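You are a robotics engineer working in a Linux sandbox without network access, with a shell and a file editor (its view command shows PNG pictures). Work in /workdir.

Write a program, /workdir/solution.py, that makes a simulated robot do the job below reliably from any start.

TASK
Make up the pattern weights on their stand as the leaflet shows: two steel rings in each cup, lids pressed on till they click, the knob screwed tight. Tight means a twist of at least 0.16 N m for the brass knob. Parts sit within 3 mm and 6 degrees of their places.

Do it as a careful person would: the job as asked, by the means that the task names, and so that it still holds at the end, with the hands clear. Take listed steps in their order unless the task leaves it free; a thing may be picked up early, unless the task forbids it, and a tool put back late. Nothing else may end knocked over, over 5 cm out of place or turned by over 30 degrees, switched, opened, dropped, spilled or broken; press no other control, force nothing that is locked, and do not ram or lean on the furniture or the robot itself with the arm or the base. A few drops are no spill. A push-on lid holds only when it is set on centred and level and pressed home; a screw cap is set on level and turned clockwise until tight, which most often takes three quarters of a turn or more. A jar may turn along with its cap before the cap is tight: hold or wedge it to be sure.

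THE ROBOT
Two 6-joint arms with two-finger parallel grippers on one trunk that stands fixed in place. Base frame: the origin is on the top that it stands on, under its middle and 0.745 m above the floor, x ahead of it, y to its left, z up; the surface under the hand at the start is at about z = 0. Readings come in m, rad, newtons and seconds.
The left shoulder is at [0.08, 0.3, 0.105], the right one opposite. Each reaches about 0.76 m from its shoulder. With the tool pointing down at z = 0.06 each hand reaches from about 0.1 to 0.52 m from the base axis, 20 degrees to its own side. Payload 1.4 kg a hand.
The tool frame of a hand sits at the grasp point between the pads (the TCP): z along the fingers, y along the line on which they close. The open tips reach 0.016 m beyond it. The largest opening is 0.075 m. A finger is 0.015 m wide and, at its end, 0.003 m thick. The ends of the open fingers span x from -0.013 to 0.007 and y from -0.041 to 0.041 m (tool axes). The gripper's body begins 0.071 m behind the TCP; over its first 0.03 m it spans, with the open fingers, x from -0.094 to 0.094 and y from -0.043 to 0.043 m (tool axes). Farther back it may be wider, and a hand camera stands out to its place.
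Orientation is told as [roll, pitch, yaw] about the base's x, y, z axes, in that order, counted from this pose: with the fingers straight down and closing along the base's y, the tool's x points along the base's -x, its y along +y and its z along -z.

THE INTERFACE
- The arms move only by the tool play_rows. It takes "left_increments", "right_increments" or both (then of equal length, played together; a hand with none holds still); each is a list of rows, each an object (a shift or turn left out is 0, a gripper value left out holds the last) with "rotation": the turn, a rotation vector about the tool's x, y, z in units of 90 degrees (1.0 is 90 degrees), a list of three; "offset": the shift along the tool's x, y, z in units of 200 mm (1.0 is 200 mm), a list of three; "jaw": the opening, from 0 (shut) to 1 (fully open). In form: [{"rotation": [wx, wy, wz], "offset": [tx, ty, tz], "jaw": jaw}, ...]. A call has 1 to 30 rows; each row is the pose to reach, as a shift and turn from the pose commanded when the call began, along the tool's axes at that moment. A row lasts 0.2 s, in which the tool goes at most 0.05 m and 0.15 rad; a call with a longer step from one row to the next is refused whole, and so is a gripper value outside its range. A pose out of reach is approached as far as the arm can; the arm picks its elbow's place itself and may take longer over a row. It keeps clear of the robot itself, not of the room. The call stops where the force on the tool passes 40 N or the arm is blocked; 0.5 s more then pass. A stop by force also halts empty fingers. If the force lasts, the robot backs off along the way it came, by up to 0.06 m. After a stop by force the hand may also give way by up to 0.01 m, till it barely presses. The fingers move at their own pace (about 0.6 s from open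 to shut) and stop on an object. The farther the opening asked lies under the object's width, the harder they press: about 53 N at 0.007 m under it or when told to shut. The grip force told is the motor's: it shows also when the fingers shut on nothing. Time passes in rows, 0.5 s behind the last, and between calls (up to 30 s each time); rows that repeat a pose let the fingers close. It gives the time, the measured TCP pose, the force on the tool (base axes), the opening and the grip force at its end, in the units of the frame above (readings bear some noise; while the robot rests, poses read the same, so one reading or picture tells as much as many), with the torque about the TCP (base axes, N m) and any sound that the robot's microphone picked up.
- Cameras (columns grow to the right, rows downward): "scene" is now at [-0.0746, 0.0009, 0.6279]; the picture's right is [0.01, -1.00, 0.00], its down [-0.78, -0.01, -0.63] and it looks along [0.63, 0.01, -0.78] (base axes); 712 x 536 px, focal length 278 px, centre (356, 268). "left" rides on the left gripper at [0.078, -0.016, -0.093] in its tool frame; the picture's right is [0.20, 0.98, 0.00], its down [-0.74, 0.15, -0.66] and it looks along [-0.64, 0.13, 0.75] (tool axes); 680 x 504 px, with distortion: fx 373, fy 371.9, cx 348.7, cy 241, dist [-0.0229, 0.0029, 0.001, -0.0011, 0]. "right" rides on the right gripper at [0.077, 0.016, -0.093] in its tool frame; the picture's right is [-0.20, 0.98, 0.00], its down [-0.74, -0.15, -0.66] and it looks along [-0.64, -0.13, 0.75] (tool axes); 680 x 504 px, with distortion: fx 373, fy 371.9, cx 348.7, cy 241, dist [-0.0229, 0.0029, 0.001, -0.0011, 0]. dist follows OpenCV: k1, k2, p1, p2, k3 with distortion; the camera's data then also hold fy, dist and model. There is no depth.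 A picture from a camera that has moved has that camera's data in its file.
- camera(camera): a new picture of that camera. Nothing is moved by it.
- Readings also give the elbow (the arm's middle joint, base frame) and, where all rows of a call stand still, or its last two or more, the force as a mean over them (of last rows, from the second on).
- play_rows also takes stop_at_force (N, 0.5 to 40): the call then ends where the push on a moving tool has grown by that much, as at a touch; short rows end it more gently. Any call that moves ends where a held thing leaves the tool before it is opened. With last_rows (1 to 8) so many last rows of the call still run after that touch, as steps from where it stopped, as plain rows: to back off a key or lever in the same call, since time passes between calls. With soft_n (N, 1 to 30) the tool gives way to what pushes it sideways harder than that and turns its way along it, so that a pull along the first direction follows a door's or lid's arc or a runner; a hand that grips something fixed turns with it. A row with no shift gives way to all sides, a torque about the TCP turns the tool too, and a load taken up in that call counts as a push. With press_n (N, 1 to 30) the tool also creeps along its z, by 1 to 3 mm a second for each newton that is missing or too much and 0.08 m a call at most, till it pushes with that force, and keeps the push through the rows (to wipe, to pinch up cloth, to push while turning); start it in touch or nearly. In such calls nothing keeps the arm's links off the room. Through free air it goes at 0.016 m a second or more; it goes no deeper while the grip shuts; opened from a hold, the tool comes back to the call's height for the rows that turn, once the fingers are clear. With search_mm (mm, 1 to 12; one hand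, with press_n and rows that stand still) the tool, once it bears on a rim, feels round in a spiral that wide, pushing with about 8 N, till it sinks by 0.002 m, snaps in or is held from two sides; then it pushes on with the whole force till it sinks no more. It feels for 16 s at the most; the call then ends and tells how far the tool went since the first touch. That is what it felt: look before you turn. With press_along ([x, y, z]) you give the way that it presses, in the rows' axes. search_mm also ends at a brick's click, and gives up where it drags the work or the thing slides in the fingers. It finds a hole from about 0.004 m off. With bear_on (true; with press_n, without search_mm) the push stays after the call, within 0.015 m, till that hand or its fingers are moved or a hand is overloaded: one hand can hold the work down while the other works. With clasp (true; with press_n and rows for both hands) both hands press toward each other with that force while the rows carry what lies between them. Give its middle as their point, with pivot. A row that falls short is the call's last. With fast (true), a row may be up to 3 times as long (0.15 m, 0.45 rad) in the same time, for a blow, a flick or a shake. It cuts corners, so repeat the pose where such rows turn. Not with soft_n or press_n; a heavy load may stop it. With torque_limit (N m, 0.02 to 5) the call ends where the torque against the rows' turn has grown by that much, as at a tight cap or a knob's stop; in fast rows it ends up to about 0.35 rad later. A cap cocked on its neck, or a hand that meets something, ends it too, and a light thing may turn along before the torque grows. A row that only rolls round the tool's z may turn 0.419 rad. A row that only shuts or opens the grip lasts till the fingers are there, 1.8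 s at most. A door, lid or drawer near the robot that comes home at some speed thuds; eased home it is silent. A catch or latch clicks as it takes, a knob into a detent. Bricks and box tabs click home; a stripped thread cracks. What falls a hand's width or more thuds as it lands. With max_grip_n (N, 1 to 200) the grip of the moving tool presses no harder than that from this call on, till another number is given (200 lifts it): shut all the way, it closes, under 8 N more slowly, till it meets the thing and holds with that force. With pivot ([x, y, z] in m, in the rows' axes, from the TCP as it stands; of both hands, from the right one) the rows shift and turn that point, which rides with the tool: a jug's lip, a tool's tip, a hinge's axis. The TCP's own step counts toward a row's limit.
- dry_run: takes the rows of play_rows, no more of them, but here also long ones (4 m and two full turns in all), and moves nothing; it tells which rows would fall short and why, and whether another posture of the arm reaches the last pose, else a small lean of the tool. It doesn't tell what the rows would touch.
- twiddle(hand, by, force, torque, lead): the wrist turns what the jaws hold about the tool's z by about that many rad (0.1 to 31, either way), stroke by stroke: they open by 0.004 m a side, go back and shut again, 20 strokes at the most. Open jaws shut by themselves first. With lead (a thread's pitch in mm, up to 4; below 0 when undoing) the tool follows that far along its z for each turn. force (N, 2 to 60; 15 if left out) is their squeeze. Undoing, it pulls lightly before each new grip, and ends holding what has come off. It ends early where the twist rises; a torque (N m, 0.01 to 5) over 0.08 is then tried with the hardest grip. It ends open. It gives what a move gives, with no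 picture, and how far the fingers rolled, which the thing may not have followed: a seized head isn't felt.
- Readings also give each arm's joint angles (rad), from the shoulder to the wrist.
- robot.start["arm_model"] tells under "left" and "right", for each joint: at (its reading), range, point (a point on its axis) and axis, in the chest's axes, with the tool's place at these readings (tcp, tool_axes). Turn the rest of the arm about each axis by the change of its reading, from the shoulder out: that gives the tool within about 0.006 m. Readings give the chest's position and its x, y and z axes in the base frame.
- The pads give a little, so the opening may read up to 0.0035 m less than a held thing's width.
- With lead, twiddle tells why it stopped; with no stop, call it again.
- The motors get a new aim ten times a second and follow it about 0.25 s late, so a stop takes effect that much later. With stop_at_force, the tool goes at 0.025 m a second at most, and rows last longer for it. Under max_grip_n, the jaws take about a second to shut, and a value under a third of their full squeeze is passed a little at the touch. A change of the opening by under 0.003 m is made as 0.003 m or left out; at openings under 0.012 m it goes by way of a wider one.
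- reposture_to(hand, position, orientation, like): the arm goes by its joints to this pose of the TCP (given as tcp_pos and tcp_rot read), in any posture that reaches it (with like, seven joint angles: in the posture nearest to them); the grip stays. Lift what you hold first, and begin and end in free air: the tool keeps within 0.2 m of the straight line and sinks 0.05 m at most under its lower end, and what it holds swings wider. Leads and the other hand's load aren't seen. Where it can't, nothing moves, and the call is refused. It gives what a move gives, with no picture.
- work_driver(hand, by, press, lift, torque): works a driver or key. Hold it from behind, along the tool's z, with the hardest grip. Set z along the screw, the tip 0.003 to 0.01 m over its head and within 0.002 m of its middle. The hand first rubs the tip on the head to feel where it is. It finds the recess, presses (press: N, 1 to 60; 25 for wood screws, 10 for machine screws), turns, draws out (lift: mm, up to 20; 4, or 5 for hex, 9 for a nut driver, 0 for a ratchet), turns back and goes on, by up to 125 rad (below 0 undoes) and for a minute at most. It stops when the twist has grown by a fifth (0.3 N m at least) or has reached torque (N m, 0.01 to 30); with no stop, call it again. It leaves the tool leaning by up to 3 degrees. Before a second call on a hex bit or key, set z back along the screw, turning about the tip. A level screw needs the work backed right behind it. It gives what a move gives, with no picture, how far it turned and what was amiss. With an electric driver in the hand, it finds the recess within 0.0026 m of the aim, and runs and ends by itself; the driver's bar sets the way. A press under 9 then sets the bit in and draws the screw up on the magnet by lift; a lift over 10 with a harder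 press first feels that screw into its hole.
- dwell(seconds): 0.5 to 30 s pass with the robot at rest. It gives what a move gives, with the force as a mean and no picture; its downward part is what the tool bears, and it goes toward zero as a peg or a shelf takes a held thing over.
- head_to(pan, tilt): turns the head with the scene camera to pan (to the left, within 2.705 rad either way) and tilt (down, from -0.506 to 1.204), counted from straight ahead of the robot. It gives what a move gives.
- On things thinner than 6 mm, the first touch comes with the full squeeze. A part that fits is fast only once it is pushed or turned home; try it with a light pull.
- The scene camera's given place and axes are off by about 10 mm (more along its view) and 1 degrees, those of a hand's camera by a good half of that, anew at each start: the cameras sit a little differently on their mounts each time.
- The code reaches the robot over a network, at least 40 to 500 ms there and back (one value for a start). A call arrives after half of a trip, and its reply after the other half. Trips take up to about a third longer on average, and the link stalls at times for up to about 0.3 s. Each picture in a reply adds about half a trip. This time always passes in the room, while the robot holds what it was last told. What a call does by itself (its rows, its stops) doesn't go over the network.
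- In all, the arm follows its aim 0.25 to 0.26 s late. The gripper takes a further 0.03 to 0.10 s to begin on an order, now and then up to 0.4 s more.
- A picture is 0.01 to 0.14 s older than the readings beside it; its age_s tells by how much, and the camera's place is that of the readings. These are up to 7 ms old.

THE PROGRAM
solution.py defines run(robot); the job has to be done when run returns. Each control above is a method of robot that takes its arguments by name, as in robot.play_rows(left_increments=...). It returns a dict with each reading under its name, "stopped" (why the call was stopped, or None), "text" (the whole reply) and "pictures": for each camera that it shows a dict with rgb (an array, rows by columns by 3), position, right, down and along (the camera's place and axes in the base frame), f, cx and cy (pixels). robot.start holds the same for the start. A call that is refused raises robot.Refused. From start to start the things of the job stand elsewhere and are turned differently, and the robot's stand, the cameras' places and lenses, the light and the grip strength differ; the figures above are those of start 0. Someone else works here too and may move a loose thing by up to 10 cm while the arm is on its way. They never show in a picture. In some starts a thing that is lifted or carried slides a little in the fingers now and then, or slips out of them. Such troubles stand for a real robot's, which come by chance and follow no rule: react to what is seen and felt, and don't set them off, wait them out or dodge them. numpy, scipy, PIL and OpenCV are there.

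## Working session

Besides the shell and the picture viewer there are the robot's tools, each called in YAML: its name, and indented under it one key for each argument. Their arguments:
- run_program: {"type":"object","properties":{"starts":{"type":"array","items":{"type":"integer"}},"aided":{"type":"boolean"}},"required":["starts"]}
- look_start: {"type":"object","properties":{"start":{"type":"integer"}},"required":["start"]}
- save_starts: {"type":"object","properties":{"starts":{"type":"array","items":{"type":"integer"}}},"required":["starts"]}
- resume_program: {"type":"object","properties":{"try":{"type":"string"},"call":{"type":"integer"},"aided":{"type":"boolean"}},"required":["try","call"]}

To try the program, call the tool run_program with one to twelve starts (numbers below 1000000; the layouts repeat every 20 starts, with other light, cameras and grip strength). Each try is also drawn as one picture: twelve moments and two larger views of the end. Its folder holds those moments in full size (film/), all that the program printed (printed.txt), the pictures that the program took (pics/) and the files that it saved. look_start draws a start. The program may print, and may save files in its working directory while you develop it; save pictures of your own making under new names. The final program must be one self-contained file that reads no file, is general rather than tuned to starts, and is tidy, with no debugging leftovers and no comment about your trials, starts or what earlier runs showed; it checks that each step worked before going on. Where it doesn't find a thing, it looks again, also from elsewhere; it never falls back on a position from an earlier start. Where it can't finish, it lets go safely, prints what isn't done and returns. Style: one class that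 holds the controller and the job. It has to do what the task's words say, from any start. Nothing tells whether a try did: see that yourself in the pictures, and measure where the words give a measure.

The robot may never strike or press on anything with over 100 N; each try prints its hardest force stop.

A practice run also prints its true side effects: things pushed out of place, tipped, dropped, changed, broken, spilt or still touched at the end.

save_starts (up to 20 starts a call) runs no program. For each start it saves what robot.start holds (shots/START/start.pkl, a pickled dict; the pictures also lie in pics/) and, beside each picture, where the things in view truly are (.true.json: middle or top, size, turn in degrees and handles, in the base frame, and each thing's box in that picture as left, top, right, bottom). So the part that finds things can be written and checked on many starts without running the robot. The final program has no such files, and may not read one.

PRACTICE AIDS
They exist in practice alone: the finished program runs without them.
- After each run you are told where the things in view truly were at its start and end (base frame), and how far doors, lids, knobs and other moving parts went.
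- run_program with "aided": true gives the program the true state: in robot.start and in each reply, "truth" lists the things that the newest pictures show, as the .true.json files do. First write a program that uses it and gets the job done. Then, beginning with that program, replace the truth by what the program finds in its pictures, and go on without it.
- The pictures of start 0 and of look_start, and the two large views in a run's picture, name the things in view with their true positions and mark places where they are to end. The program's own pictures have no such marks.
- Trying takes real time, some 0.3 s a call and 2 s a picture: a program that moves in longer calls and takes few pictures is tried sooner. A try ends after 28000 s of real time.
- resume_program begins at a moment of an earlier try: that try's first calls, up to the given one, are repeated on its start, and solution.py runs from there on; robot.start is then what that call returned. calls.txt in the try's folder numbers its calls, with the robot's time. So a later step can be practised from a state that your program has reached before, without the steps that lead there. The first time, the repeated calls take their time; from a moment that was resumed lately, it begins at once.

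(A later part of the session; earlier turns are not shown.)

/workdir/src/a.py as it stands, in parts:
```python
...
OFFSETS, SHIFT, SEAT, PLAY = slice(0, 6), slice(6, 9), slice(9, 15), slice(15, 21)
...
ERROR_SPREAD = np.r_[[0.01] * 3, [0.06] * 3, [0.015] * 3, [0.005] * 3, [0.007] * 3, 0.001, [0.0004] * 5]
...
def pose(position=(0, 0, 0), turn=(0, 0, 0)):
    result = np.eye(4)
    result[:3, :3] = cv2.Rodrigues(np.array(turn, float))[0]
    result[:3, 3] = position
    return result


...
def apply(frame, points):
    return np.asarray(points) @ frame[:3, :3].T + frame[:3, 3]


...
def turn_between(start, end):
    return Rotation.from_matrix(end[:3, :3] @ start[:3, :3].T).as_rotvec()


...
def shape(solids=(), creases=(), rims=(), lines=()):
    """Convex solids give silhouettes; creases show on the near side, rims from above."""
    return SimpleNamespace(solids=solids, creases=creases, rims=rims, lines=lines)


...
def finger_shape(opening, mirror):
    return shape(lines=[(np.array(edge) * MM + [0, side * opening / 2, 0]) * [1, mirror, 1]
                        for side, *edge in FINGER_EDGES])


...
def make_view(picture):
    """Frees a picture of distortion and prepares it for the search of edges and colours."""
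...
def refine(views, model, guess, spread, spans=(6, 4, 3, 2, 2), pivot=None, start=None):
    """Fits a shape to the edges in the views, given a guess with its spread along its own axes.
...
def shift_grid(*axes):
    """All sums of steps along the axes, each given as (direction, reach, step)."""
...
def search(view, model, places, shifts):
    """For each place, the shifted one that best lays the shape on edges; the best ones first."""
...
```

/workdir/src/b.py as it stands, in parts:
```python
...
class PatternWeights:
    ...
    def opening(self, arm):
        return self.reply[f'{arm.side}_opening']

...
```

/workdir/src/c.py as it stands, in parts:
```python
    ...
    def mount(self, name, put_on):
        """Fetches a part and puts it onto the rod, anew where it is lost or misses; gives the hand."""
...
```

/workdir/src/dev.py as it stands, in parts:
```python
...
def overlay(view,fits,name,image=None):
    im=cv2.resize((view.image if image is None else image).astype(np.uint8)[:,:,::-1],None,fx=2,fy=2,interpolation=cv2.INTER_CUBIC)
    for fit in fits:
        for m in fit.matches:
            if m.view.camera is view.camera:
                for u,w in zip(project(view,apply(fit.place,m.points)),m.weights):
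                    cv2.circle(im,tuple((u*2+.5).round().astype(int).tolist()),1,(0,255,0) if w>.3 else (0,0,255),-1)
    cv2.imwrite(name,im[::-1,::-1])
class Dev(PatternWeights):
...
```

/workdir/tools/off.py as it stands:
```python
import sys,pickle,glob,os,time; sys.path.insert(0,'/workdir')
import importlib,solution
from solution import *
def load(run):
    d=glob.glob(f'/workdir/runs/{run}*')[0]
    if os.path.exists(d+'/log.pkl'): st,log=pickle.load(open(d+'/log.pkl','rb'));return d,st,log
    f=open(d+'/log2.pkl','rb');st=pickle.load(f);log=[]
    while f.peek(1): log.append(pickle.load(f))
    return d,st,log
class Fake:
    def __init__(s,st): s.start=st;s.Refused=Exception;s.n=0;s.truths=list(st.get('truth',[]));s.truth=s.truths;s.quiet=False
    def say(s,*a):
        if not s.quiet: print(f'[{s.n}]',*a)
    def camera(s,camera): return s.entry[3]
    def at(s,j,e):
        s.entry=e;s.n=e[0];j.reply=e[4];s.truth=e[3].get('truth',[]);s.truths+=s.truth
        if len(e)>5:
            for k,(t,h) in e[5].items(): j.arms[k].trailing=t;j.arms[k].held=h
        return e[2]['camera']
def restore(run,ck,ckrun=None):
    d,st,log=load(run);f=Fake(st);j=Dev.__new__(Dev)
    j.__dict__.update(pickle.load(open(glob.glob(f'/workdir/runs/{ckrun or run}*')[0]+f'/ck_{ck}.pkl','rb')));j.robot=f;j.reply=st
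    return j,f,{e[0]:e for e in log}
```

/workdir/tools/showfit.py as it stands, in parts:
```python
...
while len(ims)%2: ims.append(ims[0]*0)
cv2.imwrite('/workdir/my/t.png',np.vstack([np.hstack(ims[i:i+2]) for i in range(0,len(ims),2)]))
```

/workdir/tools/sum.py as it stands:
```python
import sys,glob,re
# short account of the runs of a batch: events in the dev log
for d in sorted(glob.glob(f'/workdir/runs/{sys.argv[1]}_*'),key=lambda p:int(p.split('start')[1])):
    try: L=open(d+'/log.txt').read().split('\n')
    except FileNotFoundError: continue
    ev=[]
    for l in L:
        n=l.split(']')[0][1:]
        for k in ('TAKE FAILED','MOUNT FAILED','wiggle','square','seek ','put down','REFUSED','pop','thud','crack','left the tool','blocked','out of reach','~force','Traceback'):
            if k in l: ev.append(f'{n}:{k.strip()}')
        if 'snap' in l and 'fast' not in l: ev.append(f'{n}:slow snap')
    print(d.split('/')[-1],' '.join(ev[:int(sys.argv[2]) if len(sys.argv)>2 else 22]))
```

run_program:
  starts: [182,184,191,196,199,60]
  aided: true

```text
start 182: the program ran to its end; ended at 1733 s after 629 calls; force stops 0; side effects: none; picture: runs/072_start182/film.png
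truly, at the start (base frame, m): weight stand middle [0.324, 0.078, 0.083], turned -85.0 degrees; weight cup middle [0.236, 0.266, 0.018], turned -91.0 degrees; steel ring middle [0.295, -0.104, 0.009], turned -103.0 degrees; steel ring middle [0.388, -0.125, 0.009], turned -103.0 degrees; steel ring middle [0.279, -0.174, 0.009], turned -103.0 degrees; steel ring middle [0.372, -0.195, 0.009], turned -103.0 degrees; weight cup middle [0.238, 0.358, 0.018], turned -91.0 degrees; steel ring middle [0.263, -0.244, 0.009], turned -103.0 degrees; steel ring middle [0.356, -0.265, 0.009], turned -103.0 degrees; ring pincushion middle [0.34, -0.333, 0.018], turned -103.0 degrees; weight lid middle [0.338, 0.356, 0.012], turned -91.0 degrees; weight lid middle [0.336, 0.264, 0.012], turned -91.0 degrees; weight lid middle [0.34, 0.448, 0.012], turned -91.0 degrees; brass knob middle [0.248, -0.312, 0.015], turned -103.0 degrees; ring tray middle [0.32, -0.217, 0.007], turned -103.0 degrees; cup tray middle [0.288, 0.357, 0.007], turned -91.0 degrees
truly, at the end (base frame, m): weight stand middle [0.324, 0.078, 0.083], turned -85.0 degrees; weight cup middle [0.324, 0.077, 0.037], turned 155.0 degrees; weight cup middle [0.324, 0.078, 0.072], turned 155.0 degrees; weight cup middle [0.324, 0.077, 0.106], turned 155.0 degrees; ring pincushion middle [0.324, 0.078, 0.14], turned -45.0 degrees; weight lid middle [0.324, 0.077, 0.052], turned 155.0 degrees; weight lid middle [0.324, 0.078, 0.086], turned -145.0 degrees; weight lid middle [0.324, 0.077, 0.121], turned 155.0 degrees; brass knob middle [0.324, 0.078, 0.165], turned -9.0 degrees; cup tray middle [0.288, 0.357, 0.007], turned -91.0 degrees; ring tray middle [0.321, -0.217, 0.007], turned -103.0 degrees

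start 184: the program ran to its end; ended at 1738 s after 623 calls; force stops 0; side effects: none; picture: runs/072_start184/film.png
truly, at the start (base frame, m): weight stand middle [0.359, 0.072, 0.083], turned -91.0 degrees; weight cup middle [0.279, 0.299, 0.018], turned -105.0 degrees; steel ring middle [0.29, -0.105, 0.009], turned -88.0 degrees; steel ring middle [0.385, -0.102, 0.009], turned -88.0 degrees; weight cup middle [0.326, 0.477, 0.018], turned -105.0 degrees; steel ring middle [0.293, -0.177, 0.009], turned -88.0 degrees; steel ring middle [0.388, -0.174, 0.009], turned -88.0 degrees; weight cup middle [0.302, 0.388, 0.018], turned -105.0 degrees; steel ring middle [0.295, -0.249, 0.009], turned -88.0 degrees; steel ring middle [0.39, -0.246, 0.009], turned -88.0 degrees; ring pincushion middle [0.393, -0.315, 0.018], turned -88.0 degrees; weight lid middle [0.399, 0.363, 0.012], turned -105.0 degrees; weight lid middle [0.376, 0.274, 0.012], turned -105.0 degrees; weight lid middle [0.423, 0.452, 0.012], turned -105.0 degrees; brass knob middle [0.298, -0.318, 0.015], turned -88.0 degrees; cup tray middle [0.351, 0.375, 0.007], turned -105.0 degrees
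truly, at the end (base frame, m): weight stand middle [0.359, 0.072, 0.083], turned -91.0 degrees; weight cup middle [0.36, 0.072, 0.037], turned 149.0 degrees; weight cup middle [0.36, 0.072, 0.072], turned 150.0 degrees; weight cup middle [0.359, 0.071, 0.106], turned 148.0 degrees; ring pincushion middle [0.36, 0.071, 0.14], turned -34.0 degrees; weight lid middle [0.36, 0.072, 0.052], turned 150.0 degrees; weight lid middle [0.36, 0.072, 0.086], turned -150.0 degrees; weight lid middle [0.359, 0.071, 0.121], turned 149.0 degrees; brass knob middle [0.359, 0.072, 0.165], turned -15.0 degrees; cup tray middle [0.351, 0.375, 0.007], turned -105.0 degrees; ring tray middle [0.344, -0.208, 0.007], turned -88.0 degrees

start 191: the program ran to its end; ended at 1949 s after 732 calls; force stops 0; side effects: none; picture: runs/072_start191/film.png
truly, at the start (base frame, m): weight stand middle [0.351, -0.041, 0.083], turned -90.0 degrees; weight cup middle [0.309, 0.153, 0.018], turned -78.0 degrees; steel ring middle [0.29, -0.207, 0.009], turned -87.0 degrees; steel ring middle [0.385, -0.202, 0.009], turned -87.0 degrees; weight cup middle [0.272, 0.333, 0.018], turned -78.0 degrees; steel ring middle [0.293, -0.278, 0.009], turned -87.0 degrees; steel ring middle [0.388, -0.274, 0.009], turned -87.0 degrees; weight cup middle [0.29, 0.243, 0.018], turned -78.0 degrees; steel ring middle [0.297, -0.35, 0.009], turned -87.0 degrees; steel ring middle [0.392, -0.346, 0.009], turned -87.0 degrees; ring pincushion middle [0.395, -0.415, 0.018], turned -87.0 degrees; weight lid middle [0.388, 0.264, 0.012], turned -78.0 degrees; weight lid middle [0.407, 0.173, 0.012], turned -78.0 degrees; weight lid middle [0.369, 0.354, 0.012], turned -78.0 degrees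; brass knob middle [0.3, -0.419, 0.015], turned -87.0 degrees; ring tray middle [0.345, -0.309, 0.007], turned -87.0 degrees
truly, at the end (base frame, m): weight stand middle [0.351, -0.041, 0.083], turned -90.0 degrees; weight cup middle [0.351, -0.041, 0.037], turned -88.0 degrees; weight cup middle [0.351, -0.041, 0.072], turned -89.0 degrees; weight cup middle [0.351, -0.041, 0.106], turned -151.0 degrees; ring pincushion middle [0.351, -0.041, 0.14], turned -27.0 degrees; weight lid middle [0.351, -0.041, 0.052], turned -149.0 degrees; weight lid middle [0.351, -0.041, 0.086], turned -149.0 degrees; weight lid middle [0.351, -0.041, 0.121], turned -150.0 degrees; brass knob middle [0.351, -0.041, 0.165], turned -20.0 degrees; ring tray middle [0.345, -0.309, 0.007], turned -87.0 degrees; cup tray middle [0.339, 0.253, 0.007], turned -78.0 degrees

start 196: the program ran to its end; ended at 1943 s after 642 calls; force stops 0; side effects: none; picture: runs/072_start196/film.png
truly, at the start (base frame, m): weight stand middle [0.392, -0.048, 0.083], turned -92.0 degrees; weight cup middle [0.277, 0.17, 0.018], turned -107.0 degrees; steel ring middle [0.321, -0.227, 0.009], turned -97.0 degrees; steel ring middle [0.416, -0.239, 0.009], turned -97.0 degrees; weight cup middle [0.331, 0.345, 0.018], turned -107.0 degrees; steel ring middle [0.313, -0.299, 0.009], turned -97.0 degrees; steel ring middle [0.407, -0.31, 0.009], turned -97.0 degrees; weight cup middle [0.304, 0.257, 0.018], turned -107.0 degrees; steel ring middle [0.304, -0.37, 0.009], turned -97.0 degrees; steel ring middle [0.398, -0.382, 0.009], turned -97.0 degrees; ring pincushion middle [0.39, -0.45, 0.018], turned -97.0 degrees; weight lid middle [0.4, 0.228, 0.012], turned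 -107.0 degrees; weight lid middle [0.373, 0.14, 0.012], turned -107.0 degrees; weight lid middle [0.427, 0.316, 0.012], turned -107.0 degrees; brass knob middle [0.295, -0.439, 0.015], turned -97.0 degrees; cup tray middle [0.352, 0.243, 0.007], turned -107.0 degrees
truly, at the end (base frame, m): weight stand middle [0.392, -0.048, 0.083], turned -92.0 degrees; weight cup middle [0.393, -0.048, 0.037], turned -151.0 degrees; weight cup middle [0.392, -0.048, 0.072], turned -152.0 degrees; weight cup middle [0.392, -0.048, 0.106], turned 148.0 degrees; ring pincushion middle [0.392, -0.048, 0.14], turned -36.0 degrees; weight lid middle [0.393, -0.048, 0.052], turned -151.0 degrees; weight lid middle [0.392, -0.048, 0.086], turned -152.0 degrees; weight lid middle [0.392, -0.048, 0.121], turned -152.0 degrees; brass knob middle [0.392, -0.048, 0.165], turned -19.0 degrees; ring tray middle [0.358, -0.338, 0.007], turned -97.0 degrees; cup tray middle [0.352, 0.243, 0.007], turned -107.0 degrees

start 199: the program ran to its end; ended at 1624 s after 596 calls; force stops 0; side effects: none; picture: runs/072_start199/film.png
truly, at the start (base frame, m): weight stand middle [0.383, -0.03, 0.083], turned -113.0 degrees; weight cup middle [0.324, 0.202, 0.018], turned -91.0 degrees; steel ring middle [0.294, -0.205, 0.009], turned -90.0 degrees; steel ring middle [0.389, -0.205, 0.009], turned -90.0 degrees; weight cup middle [0.326, 0.386, 0.018], turned -91.0 degrees; steel ring middle [0.294, -0.277, 0.009], turned -90.0 degrees; steel ring middle [0.389, -0.277, 0.009], turned -90.0 degrees; weight cup middle [0.325, 0.294, 0.018], turned -91.0 degrees; steel ring middle [0.295, -0.349, 0.009], turned -90.0 degrees; steel ring middle [0.39, -0.349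, 0.009], turned -90.0 degrees; ring pincushion middle [0.39, -0.418, 0.018], turned -90.0 degrees; weight lid middle [0.425, 0.293, 0.012], turned -91.0 degrees; weight lid middle [0.424, 0.201, 0.012], turned -91.0 degrees; weight lid middle [0.426, 0.385, 0.012], turned -91.0 degrees; brass knob middle [0.295, -0.418, 0.015], turned -90.0 degrees; cup tray middle [0.375, 0.293, 0.007], turned -91.0 degrees
truly, at the end (base frame, m): weight stand middle [0.383, -0.03, 0.083], turned -113.0 degrees; weight cup middle [0.383, -0.03, 0.037], turned -113.0 degrees; weight cup middle [0.383, -0.03, 0.072], turned -114.0 degrees; weight cup middle [0.383, -0.03, 0.106], turned -113.0 degrees; ring pincushion middle [0.383, -0.029, 0.14], turned -30.0 degrees; weight lid middle [0.383, -0.03, 0.052], turned -113.0 degrees; weight lid middle [0.383, -0.03, 0.086], turned -115.0 degrees; weight lid middle [0.383, -0.03, 0.121], turned -113.0 degrees; brass knob middle [0.383, -0.03, 0.165], turned -23.0 degrees; ring tray middle [0.345, -0.31, 0.007], turned -90.0 degrees; cup tray middle [0.375, 0.293, 0.007], turned -91.0 degrees

start 60: the program ran to its end; ended at 1585 s after 598 calls; force stops 0; side effects: none; picture: runs/072_start60/film.png
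truly, at the start (base frame, m): weight stand middle [0.395, 0.078, 0.083], turned -102.0 degrees; weight cup middle [0.3, 0.301, 0.018], turned -101.0 degrees; steel ring middle [0.324, -0.131, 0.009], turned -91.0 degrees; steel ring middle [0.419, -0.133, 0.009], turned -91.0 degrees; weight cup middle [0.333, 0.482, 0.018], turned -101.0 degrees; steel ring middle [0.323, -0.203, 0.009], turned -91.0 degrees; steel ring middle [0.418, -0.205, 0.009], turned -91.0 degrees; weight cup middle [0.316, 0.391, 0.018], turned -101.0 degrees; steel ring middle [0.322, -0.275, 0.009], turned -91.0 degrees; steel ring middle [0.417, -0.277, 0.009], turned -91.0 degrees; ring pincushion middle [0.415, -0.346, 0.018], turned -91.0 degrees; weight lid middle [0.415, 0.373, 0.012], turned -101.0 degrees; weight lid middle [0.398, 0.282, 0.012], turned -101.0 degrees; weight lid middle [0.431, 0.463, 0.012], turned -101.0 degrees; brass knob middle [0.32, -0.344, 0.015], turned -91.0 degrees; ring tray middle [0.372, -0.237, 0.007], turned -91.0 degrees
truly, at the end (base frame, m): weight stand middle [0.395, 0.078, 0.083], turned -102.0 degrees; weight cup middle [0.395, 0.079, 0.037], turned -160.0 degrees; weight cup middle [0.396, 0.079, 0.072], turned -161.0 degrees; weight cup middle [0.396, 0.078, 0.106], turned -161.0 degrees; ring pincushion middle [0.396, 0.079, 0.14], turned -34.0 degrees; weight lid middle [0.395, 0.079, 0.052], turned -161.0 degrees; weight lid middle [0.396, 0.079, 0.086], turned -100.0 degrees; weight lid middle [0.396, 0.078, 0.121], turned -161.0 degrees; brass knob middle [0.395, 0.078, 0.165], turned -32.0 degrees; cup tray middle [0.365, 0.382, 0.007], turned -101.0 degrees; ring tray middle [0.372, -0.237, 0.007], turned -91.0 degrees
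```

```bash
cd /workdir; python3 tools/sum.py 072; grep -H "stand spot" runs/072*/log.txt | cut -c1-160; grep -h "would meet" runs/072*/log.txt | cut -c1-200; grep -n -E "seek|FAILED|put down" runs/072_start191/log.txt | cut -c1-200
```

```text
072_start60 78:wiggle 312:wiggle
072_start182 59:TAKE FAILED 62:seek 220:wiggle 613:left the tool
072_start184 87:TAKE FAILED 91:seek 614:left the tool
072_start191 71:MOUNT FAILED 87:wiggle 181:MOUNT FAILED 204:MOUNT FAILED 219:MOUNT FAILED 227:put down 251:wiggle 273:TAKE FAILED 277:seek 369:left the tool 369:TAKE FAILED 373:seek 577:wiggle
072_start196 370:left the tool 370:TAKE FAILED 374:seek 555:MOUNT FAILED
072_start199 67:wiggle 275:wiggle 455:wiggle
runs/072_start182/log.txt:[7] stand spot 0.941961 [330.  72.   0.] forced misses left 2
runs/072_start182/log.txt:[9] stand spot 0.93825734 [330.  76.   0.] forced misses left 1
runs/072_start182/log.txt:[11] stand spot 0.92795974 [326.  72.   0.] forced misses left 0
runs/072_start184/log.txt:[7] stand spot 0.98571426 [338.  72.   0.] forced misses left 2
runs/072_start184/log.txt:[9] stand spot 0.98 [338.  72.   0.] forced misses left 1
runs/072_start184/log.txt:[11] stand spot 0.98241305 [342.  80.   0.] forced misses left 0
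runs/072_start191/log.txt:[7] stand spot 0.8604387 [358. -32.   0.] forced misses left 3
runs/072_start191/log.txt:[9] stand spot 0.91430175 [354. -28.   0.] forced misses left 2
runs/072_start191/log.txt:[11] stand spot 0.8656126 [366. -32.   0.] forced misses left 1
runs/072_start191/log.txt:[13] stand spot 0.86792934 [358. -28.   0.] forced misses left 0
runs/072_start191/log.txt:[187] stand spot 0.875864 [358. -28.   0.] forced misses left -1
runs/072_start196/log.txt:[7] stand spot 0.74531835 [422. -44.   0.] forced misses left 3
runs/072_start196/log.txt:[9] stand spot 0.7883895 [414. -36.   0.] forced misses left 2
runs/072_start196/log.txt:[11] stand spot 0.747191 [422. -44.   0.] forced misses left 1
runs/072_start196/log.txt:[13] stand spot 0.75468165 [418. -40.   0.] forced misses left 0
runs/072_start199/log.txt:[7] stand spot 0.9492277 [370. -40.   0.] forced misses left 1
runs/072_start199/log.txt:[9] stand spot 0.94779503 [370. -40.   0.] forced misses left 0
runs/072_start60/log.txt:[7] stand spot 0.800738 [398.  92.   0.] forced misses left 2
runs/072_start60/log.txt:[9] stand spot 0.8118081 [394.  92.   0.] forced misses left 1
runs/072_start60/log.txt:[11] stand spot 0.7203819 [406. 100.   0.] forced misses left 0
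56:[71]    MOUNT FAILED -1.0469887841724614 0.0549 [('stand', 351, -41, 83, -90.0, 0), ('cup', 349, -44, 177, -89.0, 1)]
113:[181]    MOUNT FAILED None 0.0549 [('stand', 351, -41, 83, -90.0, 0), ('ring', 351, -41, 32, -58.0, 0), ('cup', 351, -41, 37, -88.0, 0), ('ring', 351, -41, 40, -23.0, 0), ('lid', 350, -45, 181, -1
121:[204]    MOUNT FAILED -1.0254189259524606 0.0549 [('stand', 351, -41, 83, -90.0, 0), ('cup', 351, -41, 37, -88.0, 0), ('ring', 351, -41, 40, -23.0, 0), ('lid', 353, -47, 172, -147.0, 1)]
132:[219]    MOUNT FAILED -1.0254189259524606 0.0549 [('stand', 351, -41, 83, -90.0, 0), ('cup', 351, -41, 37, -88.0, 0), ('ring', 351, -41, 40, -23.0, 0), ('lid', 354, -48, 172, -148.0, 1)]
133:[227]    put down [387.1 258.9   3.5] [-0.   3.6 -2.3]
162:[273]    TAKE FAILED 0.0699
163:[277]    seek wooden cup [270.1 330.8   5. ] 1 [316. 346.  16.]
212:[369]    TAKE FAILED 0.0027
213:[373]    seek ring [ 383.4 -200.9    6. ] 32 [ 380. -192.   16.] [ 408. -100.   16.] [ 306. -102.   16.]
```

```bash
cd /workdir && sed -n '40,66p;95,152p' runs/072_start191/log.txt | cut -c1-210
```

```text
[52]   map ring [ 382.6 -202.7] [-2.4 -0.7] 26.9
[52]   map knob [ 300.3 -419.8] [ 0.3 -0.8] 27.1
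[52]   map pincushion [ 394.2 -414.7] [-0.8  0.3] 25.8
[52]   map weight stand [351.3 -38.9] [0.3 2.1] 0.0
[52] checkpoint calibrated 117.8
[52]    fetch white cup left [305.4 150.1   5. ] 0.85 -49
[55]   hover white cup q 0.91 [1.9 5.3 0.4] blend [ 2.   4.5 -0.3]
[58]   settle 2 [-0.1 -0.4  0.8]
[59]   hover white cup q 0.85 [-0.6 -0.9 -3.7] blend [-2.2  0.6 -1.9]
[59]   placed [308.7 153.4   0.9] minus true [-0.3  0.4]
[60]   grip lag (fwd,left,up) [-1.5 -0.1 -0.4] tip z 16.4 [-0.2, 0.2, 1.1]
[68]   settle 2 [ 1.1  0.8 -0.1]
[70]   view left q 0.64/239 0.82/60 d [-1.7  3.  13.4] stand [ 0.3  2.3 -1.1] tilt 0.7
[70]   view right q 0.61/84 0.91/182 d [-3.  -3.6 14.4] stand [3.4 2.7 0.2] tilt 0.9
[70]   aim [ 0.1  0.7 12.9] bias [ 0.4  1.2 -2. ] in_hand [17.7  0.1 26.7] true [('stand', 351, -41, 83, -90.0, 0)] [('cup', 348, -43, 192, -88.0, 0)]
[71]   lower True lag [1.  0.  6.2] tip z 175.6 [0.7, 0.0, 3.3]
[71]    MOUNT FAILED -1.0469887841724614 0.0549 [('stand', 351, -41, 83, -90.0, 0), ('cup', 349, -44, 177, -89.0, 1)]
[80]   settle 2 [ 0.1 -0.8 -2.8]
[82]   view left q 0.64/231 0.89/62 d [-0.2 -4.3  7.4] stand [-1.3  1.7 -0.9] tilt 1.1
[82]   view right q 0.66/83 0.91/181 d [-5.7 -3.5 11.6] stand [2.5 3.4 0. ] tilt 0.9
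[82]   aim [-3.2  0.2  9.8] bias [ 0.2  1.2 -2.9] in_hand [17.5 -2.6 27.3] true [('stand', 351, -41, 83, -90.0, 0)] [('cup', 347, -42, 189, -89.0, 0)]
[85]   settle 3 [ 0.2  0.9 -0.6]
[86]   lower True lag [-0.4 -0.  -1.8] tip z 166.7 [1.1, -1.6, 0.4]
[87]   lower True lag [ 0.1 -0.2  8.9] tip z 164.7 [0.0, 0.7, 3.3]
[87]    wiggle -12.862271699247724
[89]   lower True lag [0.6 0.1 0.5] tip z 56.6 [0.7, -0.5, 1.5]
[96]   inspect q 0.78/161 [ 0.2  1.2 -0.6] yaw 1.0 tilt 1.1 [('stand', 351, -41, 83, -90.0, 0)] [('stand', 351, -41, 83, -90.0, 0), ('cup', 351, -41, 37, -89.0, 0)]
[149]   settle 1 [0.8 0.1 0.4]
[150]   lower True lag [ 0.4 -0.1 -0.7] tip z 157.4 [0.6, 0.4, 0.2]
[151]   lower True lag [ 0.3 -0.  -1.2] tip z 143.9 [1.3, 1.2, 0.4]
[152]   lower True lag [ 0.3 -0.3 -0.4] tip z 81.1 [-0.3, 0.4, 0.5]
[160]   inspect q 0.90/155 [-0.3  1.   0.3] yaw 2.3 tilt 0.5 [('stand', 351, -41, 83, -90.0, 0)] [('ring', 351, -41, 32, -58.0, 0), ('cup', 351, -41, 37, -88.0, 0), ('ring', 351, -41, 40, -23.0, 0)]
[160]   inspect q 0.32/34 [ 0.  -0.2  4.8] yaw -0.4 tilt 0.3 [('stand', 351, -41, 83, -90.0, 0)] [('ring', 351, -41, 32, -58.0, 0), ('cup', 351, -41, 37, -88.0, 0), ('ring', 351, -41, 40, -23.0, 0)]
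[162]   inspect q 0.90/151 [-0.7  0.8  0.2] yaw 1.6 tilt 0.4 [('stand', 351, -41, 83, -90.0, 0)] [('ring', 351, -41, 32, -58.0, 0), ('cup', 351, -41, 37, -88.0, 0), ('ring', 351, -41, 40, -23.0, 0)]
[162]   inspect q 0.82/22 [-0.4  0.1  0.9] yaw 0.1 tilt 0.1 [('stand', 351, -41, 83, -90.0, 0)] [('ring', 351, -41, 32, -58.0, 0), ('cup', 351, -41, 37, -88.0, 0), ('ring', 351, -41, 40, -23.0, 0)]
[162] checkpoint ring 401.3
[162]    fetch white lid left [386.1 259.6   5. ] 0.62 11
[167]   hover white lid q 1.00 [ 0.2 -1.4  0.1] blend [ 0.3 -1.3 -0. ]
[171]   settle 3 [-0.2  1.3 -0.4]
[172]   hover white lid q 0.95 [ 0.2  1.  -1.6] blend [-1.   0.5 -0.6]
[172]   placed [387.1 258.9   3.5] minus true [-0.9 -5.1]
[173]   grip lag (fwd,left,up) [-1.8  0.7 -1.5] tip z 7.0 [-0.3, -0.6, 0.6]
[179]   settle 1 [ 1.4  1.8 -1.2]
[181]   view left q 0.56/202 0.82/125 d [-1.8 -0.1 10.1] stand [-0.6  1.5  0.9] tilt 0.5
[181]   view right q 0.45/42 0.91/168 d [ 1.  -2.3  7.9] stand [-0.1 -1.  -0.1] tilt 0.3
[181]    MOUNT FAILED None 0.0549 [('stand', 351, -41, 83, -90.0, 0), ('ring', 351, -41, 32, -58.0, 0), ('cup', 351, -41, 37, -88.0, 0), ('ring', 351, -41, 40, -23.0, 0), ('lid', 350, -45, 181, -146.0, 2)]
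[187] stand spot 0.875864 [358. -28.   0.] forced misses left -1
[199]   settle 2 [-0.4  1.3 -1.4]
[201]   view left q 0.62/204 0.84/122 d [-1.3 -1.9  9.5] stand [-2.8  2.9  1.2] tilt 0.4
[201]   view right q 0.38/48 0.89/152 d [-2.5 -4.4  5.6] stand [-1.  -0.1  0.4] tilt 0.5
[201]   aim [-2.5 -0.4 10.4] bias [ 0.   1.3 -0.5] in_hand [ 6.6 -2.  19.4] true [('stand', 351, -41, 83, -90.0, 0)] [('lid', 350, -47, 181, -147.0, 2)]
[203]   settle 2 [0.3 0.2 0.9]
[204]   lower True lag [-0.1 -0.2 10.6] tip z 168.7 [0.3, -0.8, 5.0]
[204]    MOUNT FAILED -1.0254189259524606 0.0549 [('stand', 351, -41, 83, -90.0, 0), ('cup', 351, -41, 37, -88.0, 0), ('ring', 351, -41, 40, -23.0, 0), ('lid', 353, -47, 172, -147.0, 1)]
[210]   settle 1 [ 0.5  0.5 -0.3]
[212]   view left q 0.85/201 0.79/112 d [  3.8 -10.   10.4] stand [-2.1  3.5  1.3] tilt 0.6
[212]   view right q 0.47/45 0.91/168 d [ 4.3 -9.4  9.9] stand [-2.1  0.7 -0.3] tilt 0.5
[212]   aim [-0.2 -4.5 13.2] bias [ 2.2 -0.2 -1.9] in_hand [ 6.2 -4.2 19.5] true [('stand', 351, -41, 83, -90.0, 0)] [('lid', 356, -52, 182, -147.0, 2)]
[213]   settle 1 [-0.3 -0.2  0. ]
[215]   view left q 0.84/203 0.85/119 d [ 5.  -4.5  8.8] stand [-3.2  2.9  1.4] tilt 0.1
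[215]   view right q 0.44/48 0.90/169 d [ 3.  -3.1  6.6] stand [-2.1  0.6 -0.2] tilt 0.2
[215]   aim [ 1.6  0.  11.3] bias [ 0.2 -0.4 -1.1] in_hand [ 6.2 -4.2 19.5] true [('stand', 351, -41, 83, -90.0, 0)] [('lid', 357, -46, 180, -147.0, 1)]
[218]   settle 3 [-0.9 -0.5 -0.8]
[219]   lower True lag [-0.8 -0.2 11.5] tip z 168.8 [-0.2, 0.0, 5.2]
[219]    MOUNT FAILED -1.0254189259524606 0.0549 [('stand', 351, -41, 83, -90.0, 0), ('cup', 351, -41, 37, -88.0, 0), ('ring', 351, -41, 40, -23.0, 0), ('lid', 354, -48, 172, -148.0, 1)]
[227]    put down [387.1 258.9   3.5] [-0.   3.6 -2.3]
[229]    fetch white lid left [387.  262.5   1.2] 0.62 11
[233]   hover white lid q 1.00 [ 3.2 -0.2  4.3] blend [4.4 0.4 1.6]
[237]   settle 3 [0.2 0.2 0.1]
[238]   hover white lid q 0.95 [-1.1 -2.9 -0.1] blend [-0.2 -2.3 -0.6]
[238]   placed [392.8 262.    1.8] minus true [ 0.8 -3. ]
[239]   grip lag (fwd,left,up) [-0.4 -0.3 -0. ] tip z 6.7 [0.3, 0.6, 1.0]
[244]   settle 1 [ 0.3  0.5 -2.3]
[246]   view left q 0.64/198 0.80/116 d [ 2.  -6.1  9.1] stand [-2.4  3.2  1.4] tilt 0.5
[246]   view right q 0.68/41 0.90/170 d [ 1.7 -5.8  9.9] stand [-1.6  0.3 -0.3] tilt 0.1
[246]   aim [ 1.6 -5.6  9.6] bias [-2.2  4.8  0.6] in_hand [ 7.1 -1.4 19.6] true [('stand', 351, -41, 83, -90.0, 0)] [('lid', 350, -47, 181, -147.0, 2)]
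[247]   settle 1 [ 0.6  0.  -0.6]
[249]   view left q 0.65/201 0.85/124 d [ 0.   0.4 11.1] stand [-2.6  3.2  1.5] tilt 0.4
[249]   view right q 0.38/45 0.88/170 d [-0.6  1.  10.9] stand [-1.6  0.3 -0.3] tilt 0.4
[249]   aim [ 0.1  0.3 11. ] bias [-1.9  4.4  1. ] in_hand [ 7.1 -1.7 19.5] true [('stand', 351, -41, 83, -90.0, 0)] [('lid', 348, -41, 183, -147.0, 2)]
[250]   lower True lag [-0.3 -0.1 -1.8] tip z 158.1 [1.1, -1.8, 0.3]
[251]   lower True lag [ 1.1 -0.2  5.7] tip z 152.6 [1.1, -0.9, 1.0]
[251]    wiggle -16.257917956799567
[253]   lower True lag [ 1.1 -0.6  2.1] tip z 86.3 [-0.1, -0.5, 0.8]
[260]   inspect q 0.68/111 [-1.   0.2 -1.4] yaw -1.1 tilt 2.2 [('stand', 351, -41, 83, -90.0, 0)] [('cup', 351, -41, 37, -88.0, 0), ('ring', 351, -41, 40, -23.0, 0), ('lid', 351, -41, 53, -149.0, 0)]
```

```bash
cd /workdir && sed -n '1,40p' runs/072_start191/log.txt | cut -c1-200; python3 - <<'EOF'
import cv2,numpy as np
d='/workdir/runs/072_start191/'
fs=['o070l','o070r','o181l','o181r','o212l','o212r']
ims=[]
for f in fs:
    im=cv2.imread(d+f+'.jpg'); im=cv2.resize(im,None,fx=.5,fy=.5,interpolation=cv2.INTER_AREA) if 0 else im
    h,w=im.shape[:2]; im=im[h//5:h-h//8,w//5:w-w//5]; im=cv2.resize(im,(600,500),interpolation=cv2.INTER_AREA); cv2.putText(im,f,(5,20),0,.7,(0,0,255),2); ims.append(im)
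cv2.imwrite('/workdir/my/t.png',np.vstack([np.hstack(ims[0::2]),np.hstack(ims[1::2])]))
EOF
```

```text
[7] stand spot 0.8604387 [358. -32.   0.] forced misses left 3
[9] stand spot 0.91430175 [354. -28.   0.] forced misses left 2
[11] stand spot 0.8656126 [366. -32.   0.] forced misses left 1
[13] stand spot 0.86792934 [358. -28.   0.] forced misses left 0
[16] mount left [-7.7  4.9  7.2  4.7 -6.7 -3.6  2.   0.4  0.2  0.4  0.8  0.4]
[16]  parts purple cup:0.97 wooden cup:0.99 white cup:0.94 white lid:0.97 purple lid:0.99
[16] sight left 5 deg [ 0.  -0.1 -0.  -1.6  0.1  0.1] mm [-5.1 -0.1 -6.2] jit [ 0. -0. -0.  0. -0. -0.]
[19]  parts wooden cup:1.00 white lid:0.97 purple lid:0.99
[19] sight left 3 deg [-0.   1.6  0.3 -3.4 -0.6 -1.3] mm [-10.1   0.6   3.6] jit [-0.3  0.6  0.2  1.4  0.2  2.6]
[21]  parts purple cup:0.96 purple lid:0.99 white lid:1.00 wooden lid:1.00
[21] sight left 4 deg [ 0.   1.7 -0.6 -2.4 -0.4 -2.4] mm [-9.9 -0.4  0.8] jit [ 0.4 -0.6  0.2 -1.7 -0.5 -0. ]
[23]  parts purple lid:1.00 white lid:0.93 wooden lid:0.84
[23] sight left 3 deg [ 0.   1.7 -0.6 -2.4 -0.3 -2.5] mm [-9.9 -0.8  1. ] jit [-0.   0.2  0.1 -0.3 -0.3  1.5]
[25] sight left 1 deg [ 0.   1.7 -0.6 -2.4 -0.2 -2.6] mm [-9.9 -0.9  1.1] jit [ 0.   0.   0.   0.1 -0.2  0. ]
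[27] sight left 1 deg [ 0.   1.  -0.3 -2.2 -0.3 -2.1] mm [-8.  -0.4 -0.1] jit [ 0.   0.2  0.  -0.5 -0.1  1.5]
[30] sight left 1 deg [ 0.   0.2 -0.5 -1.3 -0.2 -2.1] mm [-5.9 -0.7 -4. ] jit [-0.  -0.3 -0.1  0.9 -1.2 -0.6]
[35] mount right [-4.2  0.  -1.4  6.7  3.1 -0.5  2.   0.4  0.2  0.4  0.8  0.4]
[35]  parts ring:0.81 ring:0.84 ring:0.83 ring:0.92 ring:0.89 ring:0.86 knob:0.95
[35] sight right 7 deg [ 0.   0.  -0.  -0.2  0.5 -0. ] mm [-0.6  1.   3.3] jit [ 0. -0.  0. -0. -0.  0.]
[38]  parts ring:0.85 ring:0.87 pincushion:0.92 ring:0.84 ring:0.87 ring:0.90 ring:0.81
[38] sight right 7 deg [ 0.  -0.   0.3 -1.4  0.  -2.4] mm [-3.6  1.3  2.9] jit [-0.1 -0.2 -0.  -0.8  0.3 -0.1]
[40]  parts ring:0.83 ring:0.87 ring:0.75 ring:0.89 pincushion:0.88 knob:0.89
[40] sight right 6 deg [ 0.  -0.2  0.5 -1.5 -0.  -2.7] mm [-3.3  1.3  2.6] jit [-0.   0.2 -0.   0.8  0.4  0. ]
[42]  parts ring:0.79 ring:0.93 ring:0.78 ring:0.88 pincushion:0.83 knob:0.79
[42] sight right 6 deg [ 0.1 -0.1  0.6 -1.6 -0.2 -2.8] mm [-3.4  1.   3.5] jit [-0.  -0.  -0.  -0.1  0.5 -0. ]
[44] sight right 1 deg [-0.1 -0.2  0.6 -1.5 -0.  -2.8] mm [-4.6  1.7  3.5] jit [-0.  -0.   0.  -0.3 -0.3 -0. ]
[47] sight right 1 deg [-0.1 -0.1  0.1 -1.1 -0.  -2.9] mm [-4.4  1.9  0.9] jit [ 0.2  0.  -0.1 -0.9 -0.5 -0.9]
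[50] sight right 1 deg [ 0.   0.3  0.2 -1.5 -0.2 -3.2] mm [-5.5  0.7  2.8] jit [-0.1 -0.1 -0.  -0.8  0.3 -0.2]
[52]   map purple cup [287.6 240.6] [-2.4 -2.4] -0.8
[52]   map wooden cup [270.1 330.8] [-1.9 -2.2] -0.7
[52]   map white cup [305.4 150.1] [-3.6 -2.9] -0.6
[52]   map white lid [386.1 259.6] [-1.9 -4.4] -1.0
[52]   map purple lid [368.6 350.5] [-0.4 -3.5] -0.9
[52]   map wooden lid [403.8 169. ] [-3.2 -4. ] -1.0
[52]   map ring [ 288.8 -207.2] [-1.2 -0.2] 26.6
[52]   map ring [ 292.7 -279.1] [-0.3 -1.1] 26.2
[52]   map ring [ 296.6 -351. ] [-0.4 -1. ] 27.7
[52]   map ring [ 390.2 -345.8] [-1.8  0.2] 27.6
[52]   map ring [ 386.4 -274.2] [-1.6 -0.2] 26.6
[52]   map ring [ 382.6 -202.7] [-2.4 -0.7] 26.9
```

View /workdir/my/t.png

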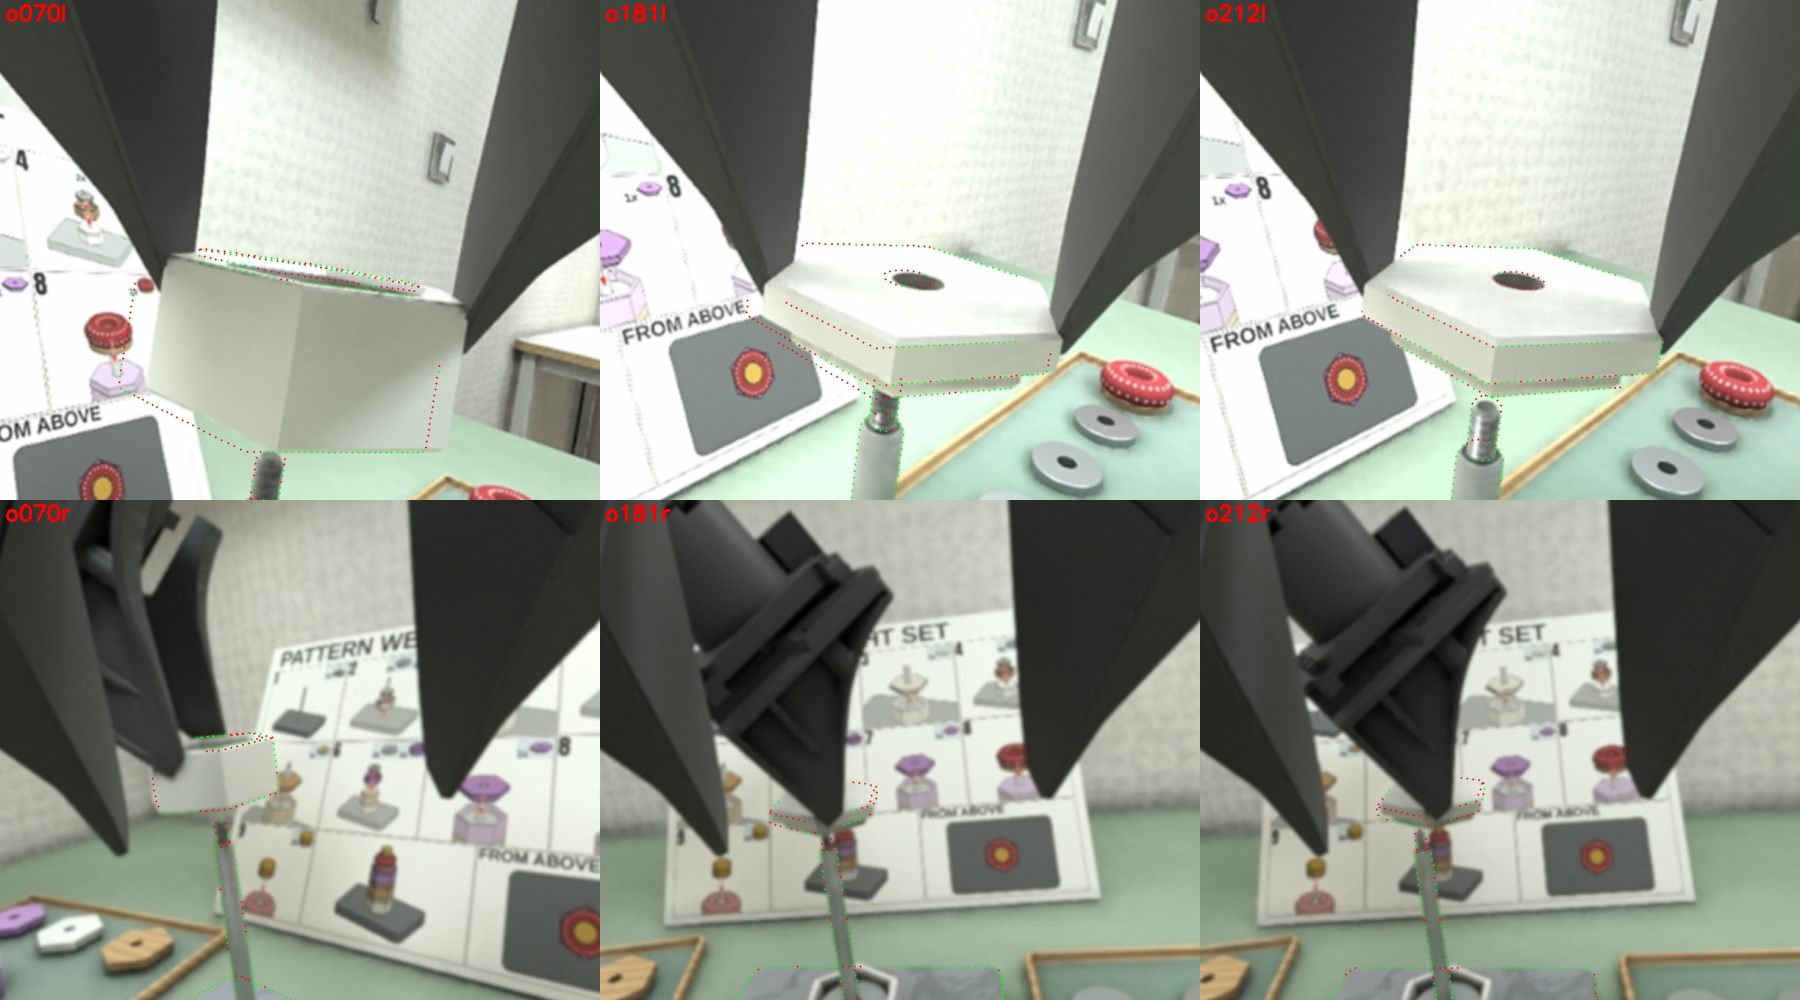

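```bash
cd /workdir && cat > tools/mounts.py <<'EOF'
import sys,glob,re,numpy as np
rows=[]
for d in sorted(glob.glob('/workdir/runs/0[4-7]*')):
    try: L=open(d+'/log.txt').read().split('\n')
    except FileNotFoundError: continue
    side=None;ys={'left':[],'right':[]};m={}
    for l in L:
        if '] mount ' in l: m[l.split()[2]]=l.split('[')[2][:32]
        if ' fetch ' in l: side='left' if ' left ' in l else 'right'
        if '  aim ' in l and side: ys[side].append(float(re.search(r'in_hand \[([^\]]*)\]',l).group(1).split()[1]))
    for s in ys:
        if len(ys[s])>2 and s in m: rows.append((abs(np.median(ys[s])),d.split('/')[-1],s,np.median(ys[s]),m[s]))
a=np.array([r[0] for r in rows]);print(len(a),np.percentile(a,[50,90,97,99,100]))
for r in sorted(rows)[-8:]: print(*r[1:])
EOF
python3 tools/mounts.py
cat > tools/mountfit.py <<'EOF'
import sys;sys.path.insert(0,'/workdir/tools')
from off import *
run,side=sys.argv[1:3]
d,st,log=load(run);f=Fake(st);j=Dev(f)
e=[e for e in log if e[2]['camera']==side][0];f.at(j,e);arm=j.arms[side]
view=make_view(e[3]['pictures'][side]);view.camera=arm.mount
fingers,eye=finger_shape(j.opening(arm),arm.mirror),arm.mount[:3,3]
right,down,along=arm.mount[:3,:3].T
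starts=search(view,fingers,[pose(along*depth) for depth in np.linspace(-0.012,0.012,7)],shift_grid((right,0.016,0.0007),(down,0.016,0.0007)))
fits=[refine([view],fingers,np.eye(4),ERROR_SPREAD[SEAT],(8,5,3,2,2),eye,s) for s in starts]
for s,fit in zip(starts,fits):
    c=np.linalg.inv(fit.place);print(s[:3,3]*1e3,'q %.2f n %d'%(fit.quality,fit.count),(apply(c,eye)-eye)*1e3,turn_between(np.eye(4),c)*1e3)
print('opening',j.opening(arm))
overlay(view,[max(fits[:3],key=support)],'/workdir/my/t.png')
EOF
python3 tools/mountfit.py 072_start191 left
```

```text
337 [0.5   0.8   0.946 1.164 2.6  ]
051_start50 right 1.0   3.9  -2.1   6.9  -9.4 -10.8   
046_start7 left -1.05  1.4 -2.6  3.7 -1.8  5.2 -1.3  2
047_start7 left -1.1  1.4 -2.5  3.7 -1.6  5.2 -0.8  2
070_start183 left -1.1 -5.4 -1.   8.4 -6.6  2.9  1.1  2
045_start3 left -1.2 -4.9 -1.9  7.3 -1.5 11.1  2.4  2
052_start56 left -1.25 -9.9 -4.2  8.2 -2.3  4.1  2.9  2
056_start3 left -1.3 -4.8 -2.   7.1 -1.6 11.3  1.9  2
072_start191 left -2.6 -7.7  4.9  7.2  4.7 -6.7 -3.6  2
[ 4.4 -2.3 -1.2] q 0.41 n 214 [-3.8  1.9 -0.2] [ 5.1 -1.2 -4.3]
[ 8.6 -5.3 -7.7] q 0.47 n 233 [-7.7  4.9  7.2] [ 4.7 -6.7 -3.6]
[ 6.3 -3.4 -4.7] q 0.38 n 224 [-5.6  3.2  3.3] [ 4.4 -3.6 -4. ]
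[  1.3 -14.6   3.7] q 0.39 n 203 [-2.  13.5 -3.4] [ 0.3  2.8 -4.3]
[0.7 0.6 5.8] q 0.35 n 199 [-0.1 -0.6 -5.3] [ 1.3 -3.3 -2.4]
[-1.6  2.5  8.8] q 0.36 n 194 [ 0.9 -1.3 -7.2] [ 2.4 -2.5 -2.5]
[-3.5  3.6 12.3] q 0.36 n 185 [  2.7  -2.7 -10.5] [ 3.6 -1.8 -3.5]
opening 0.075
```

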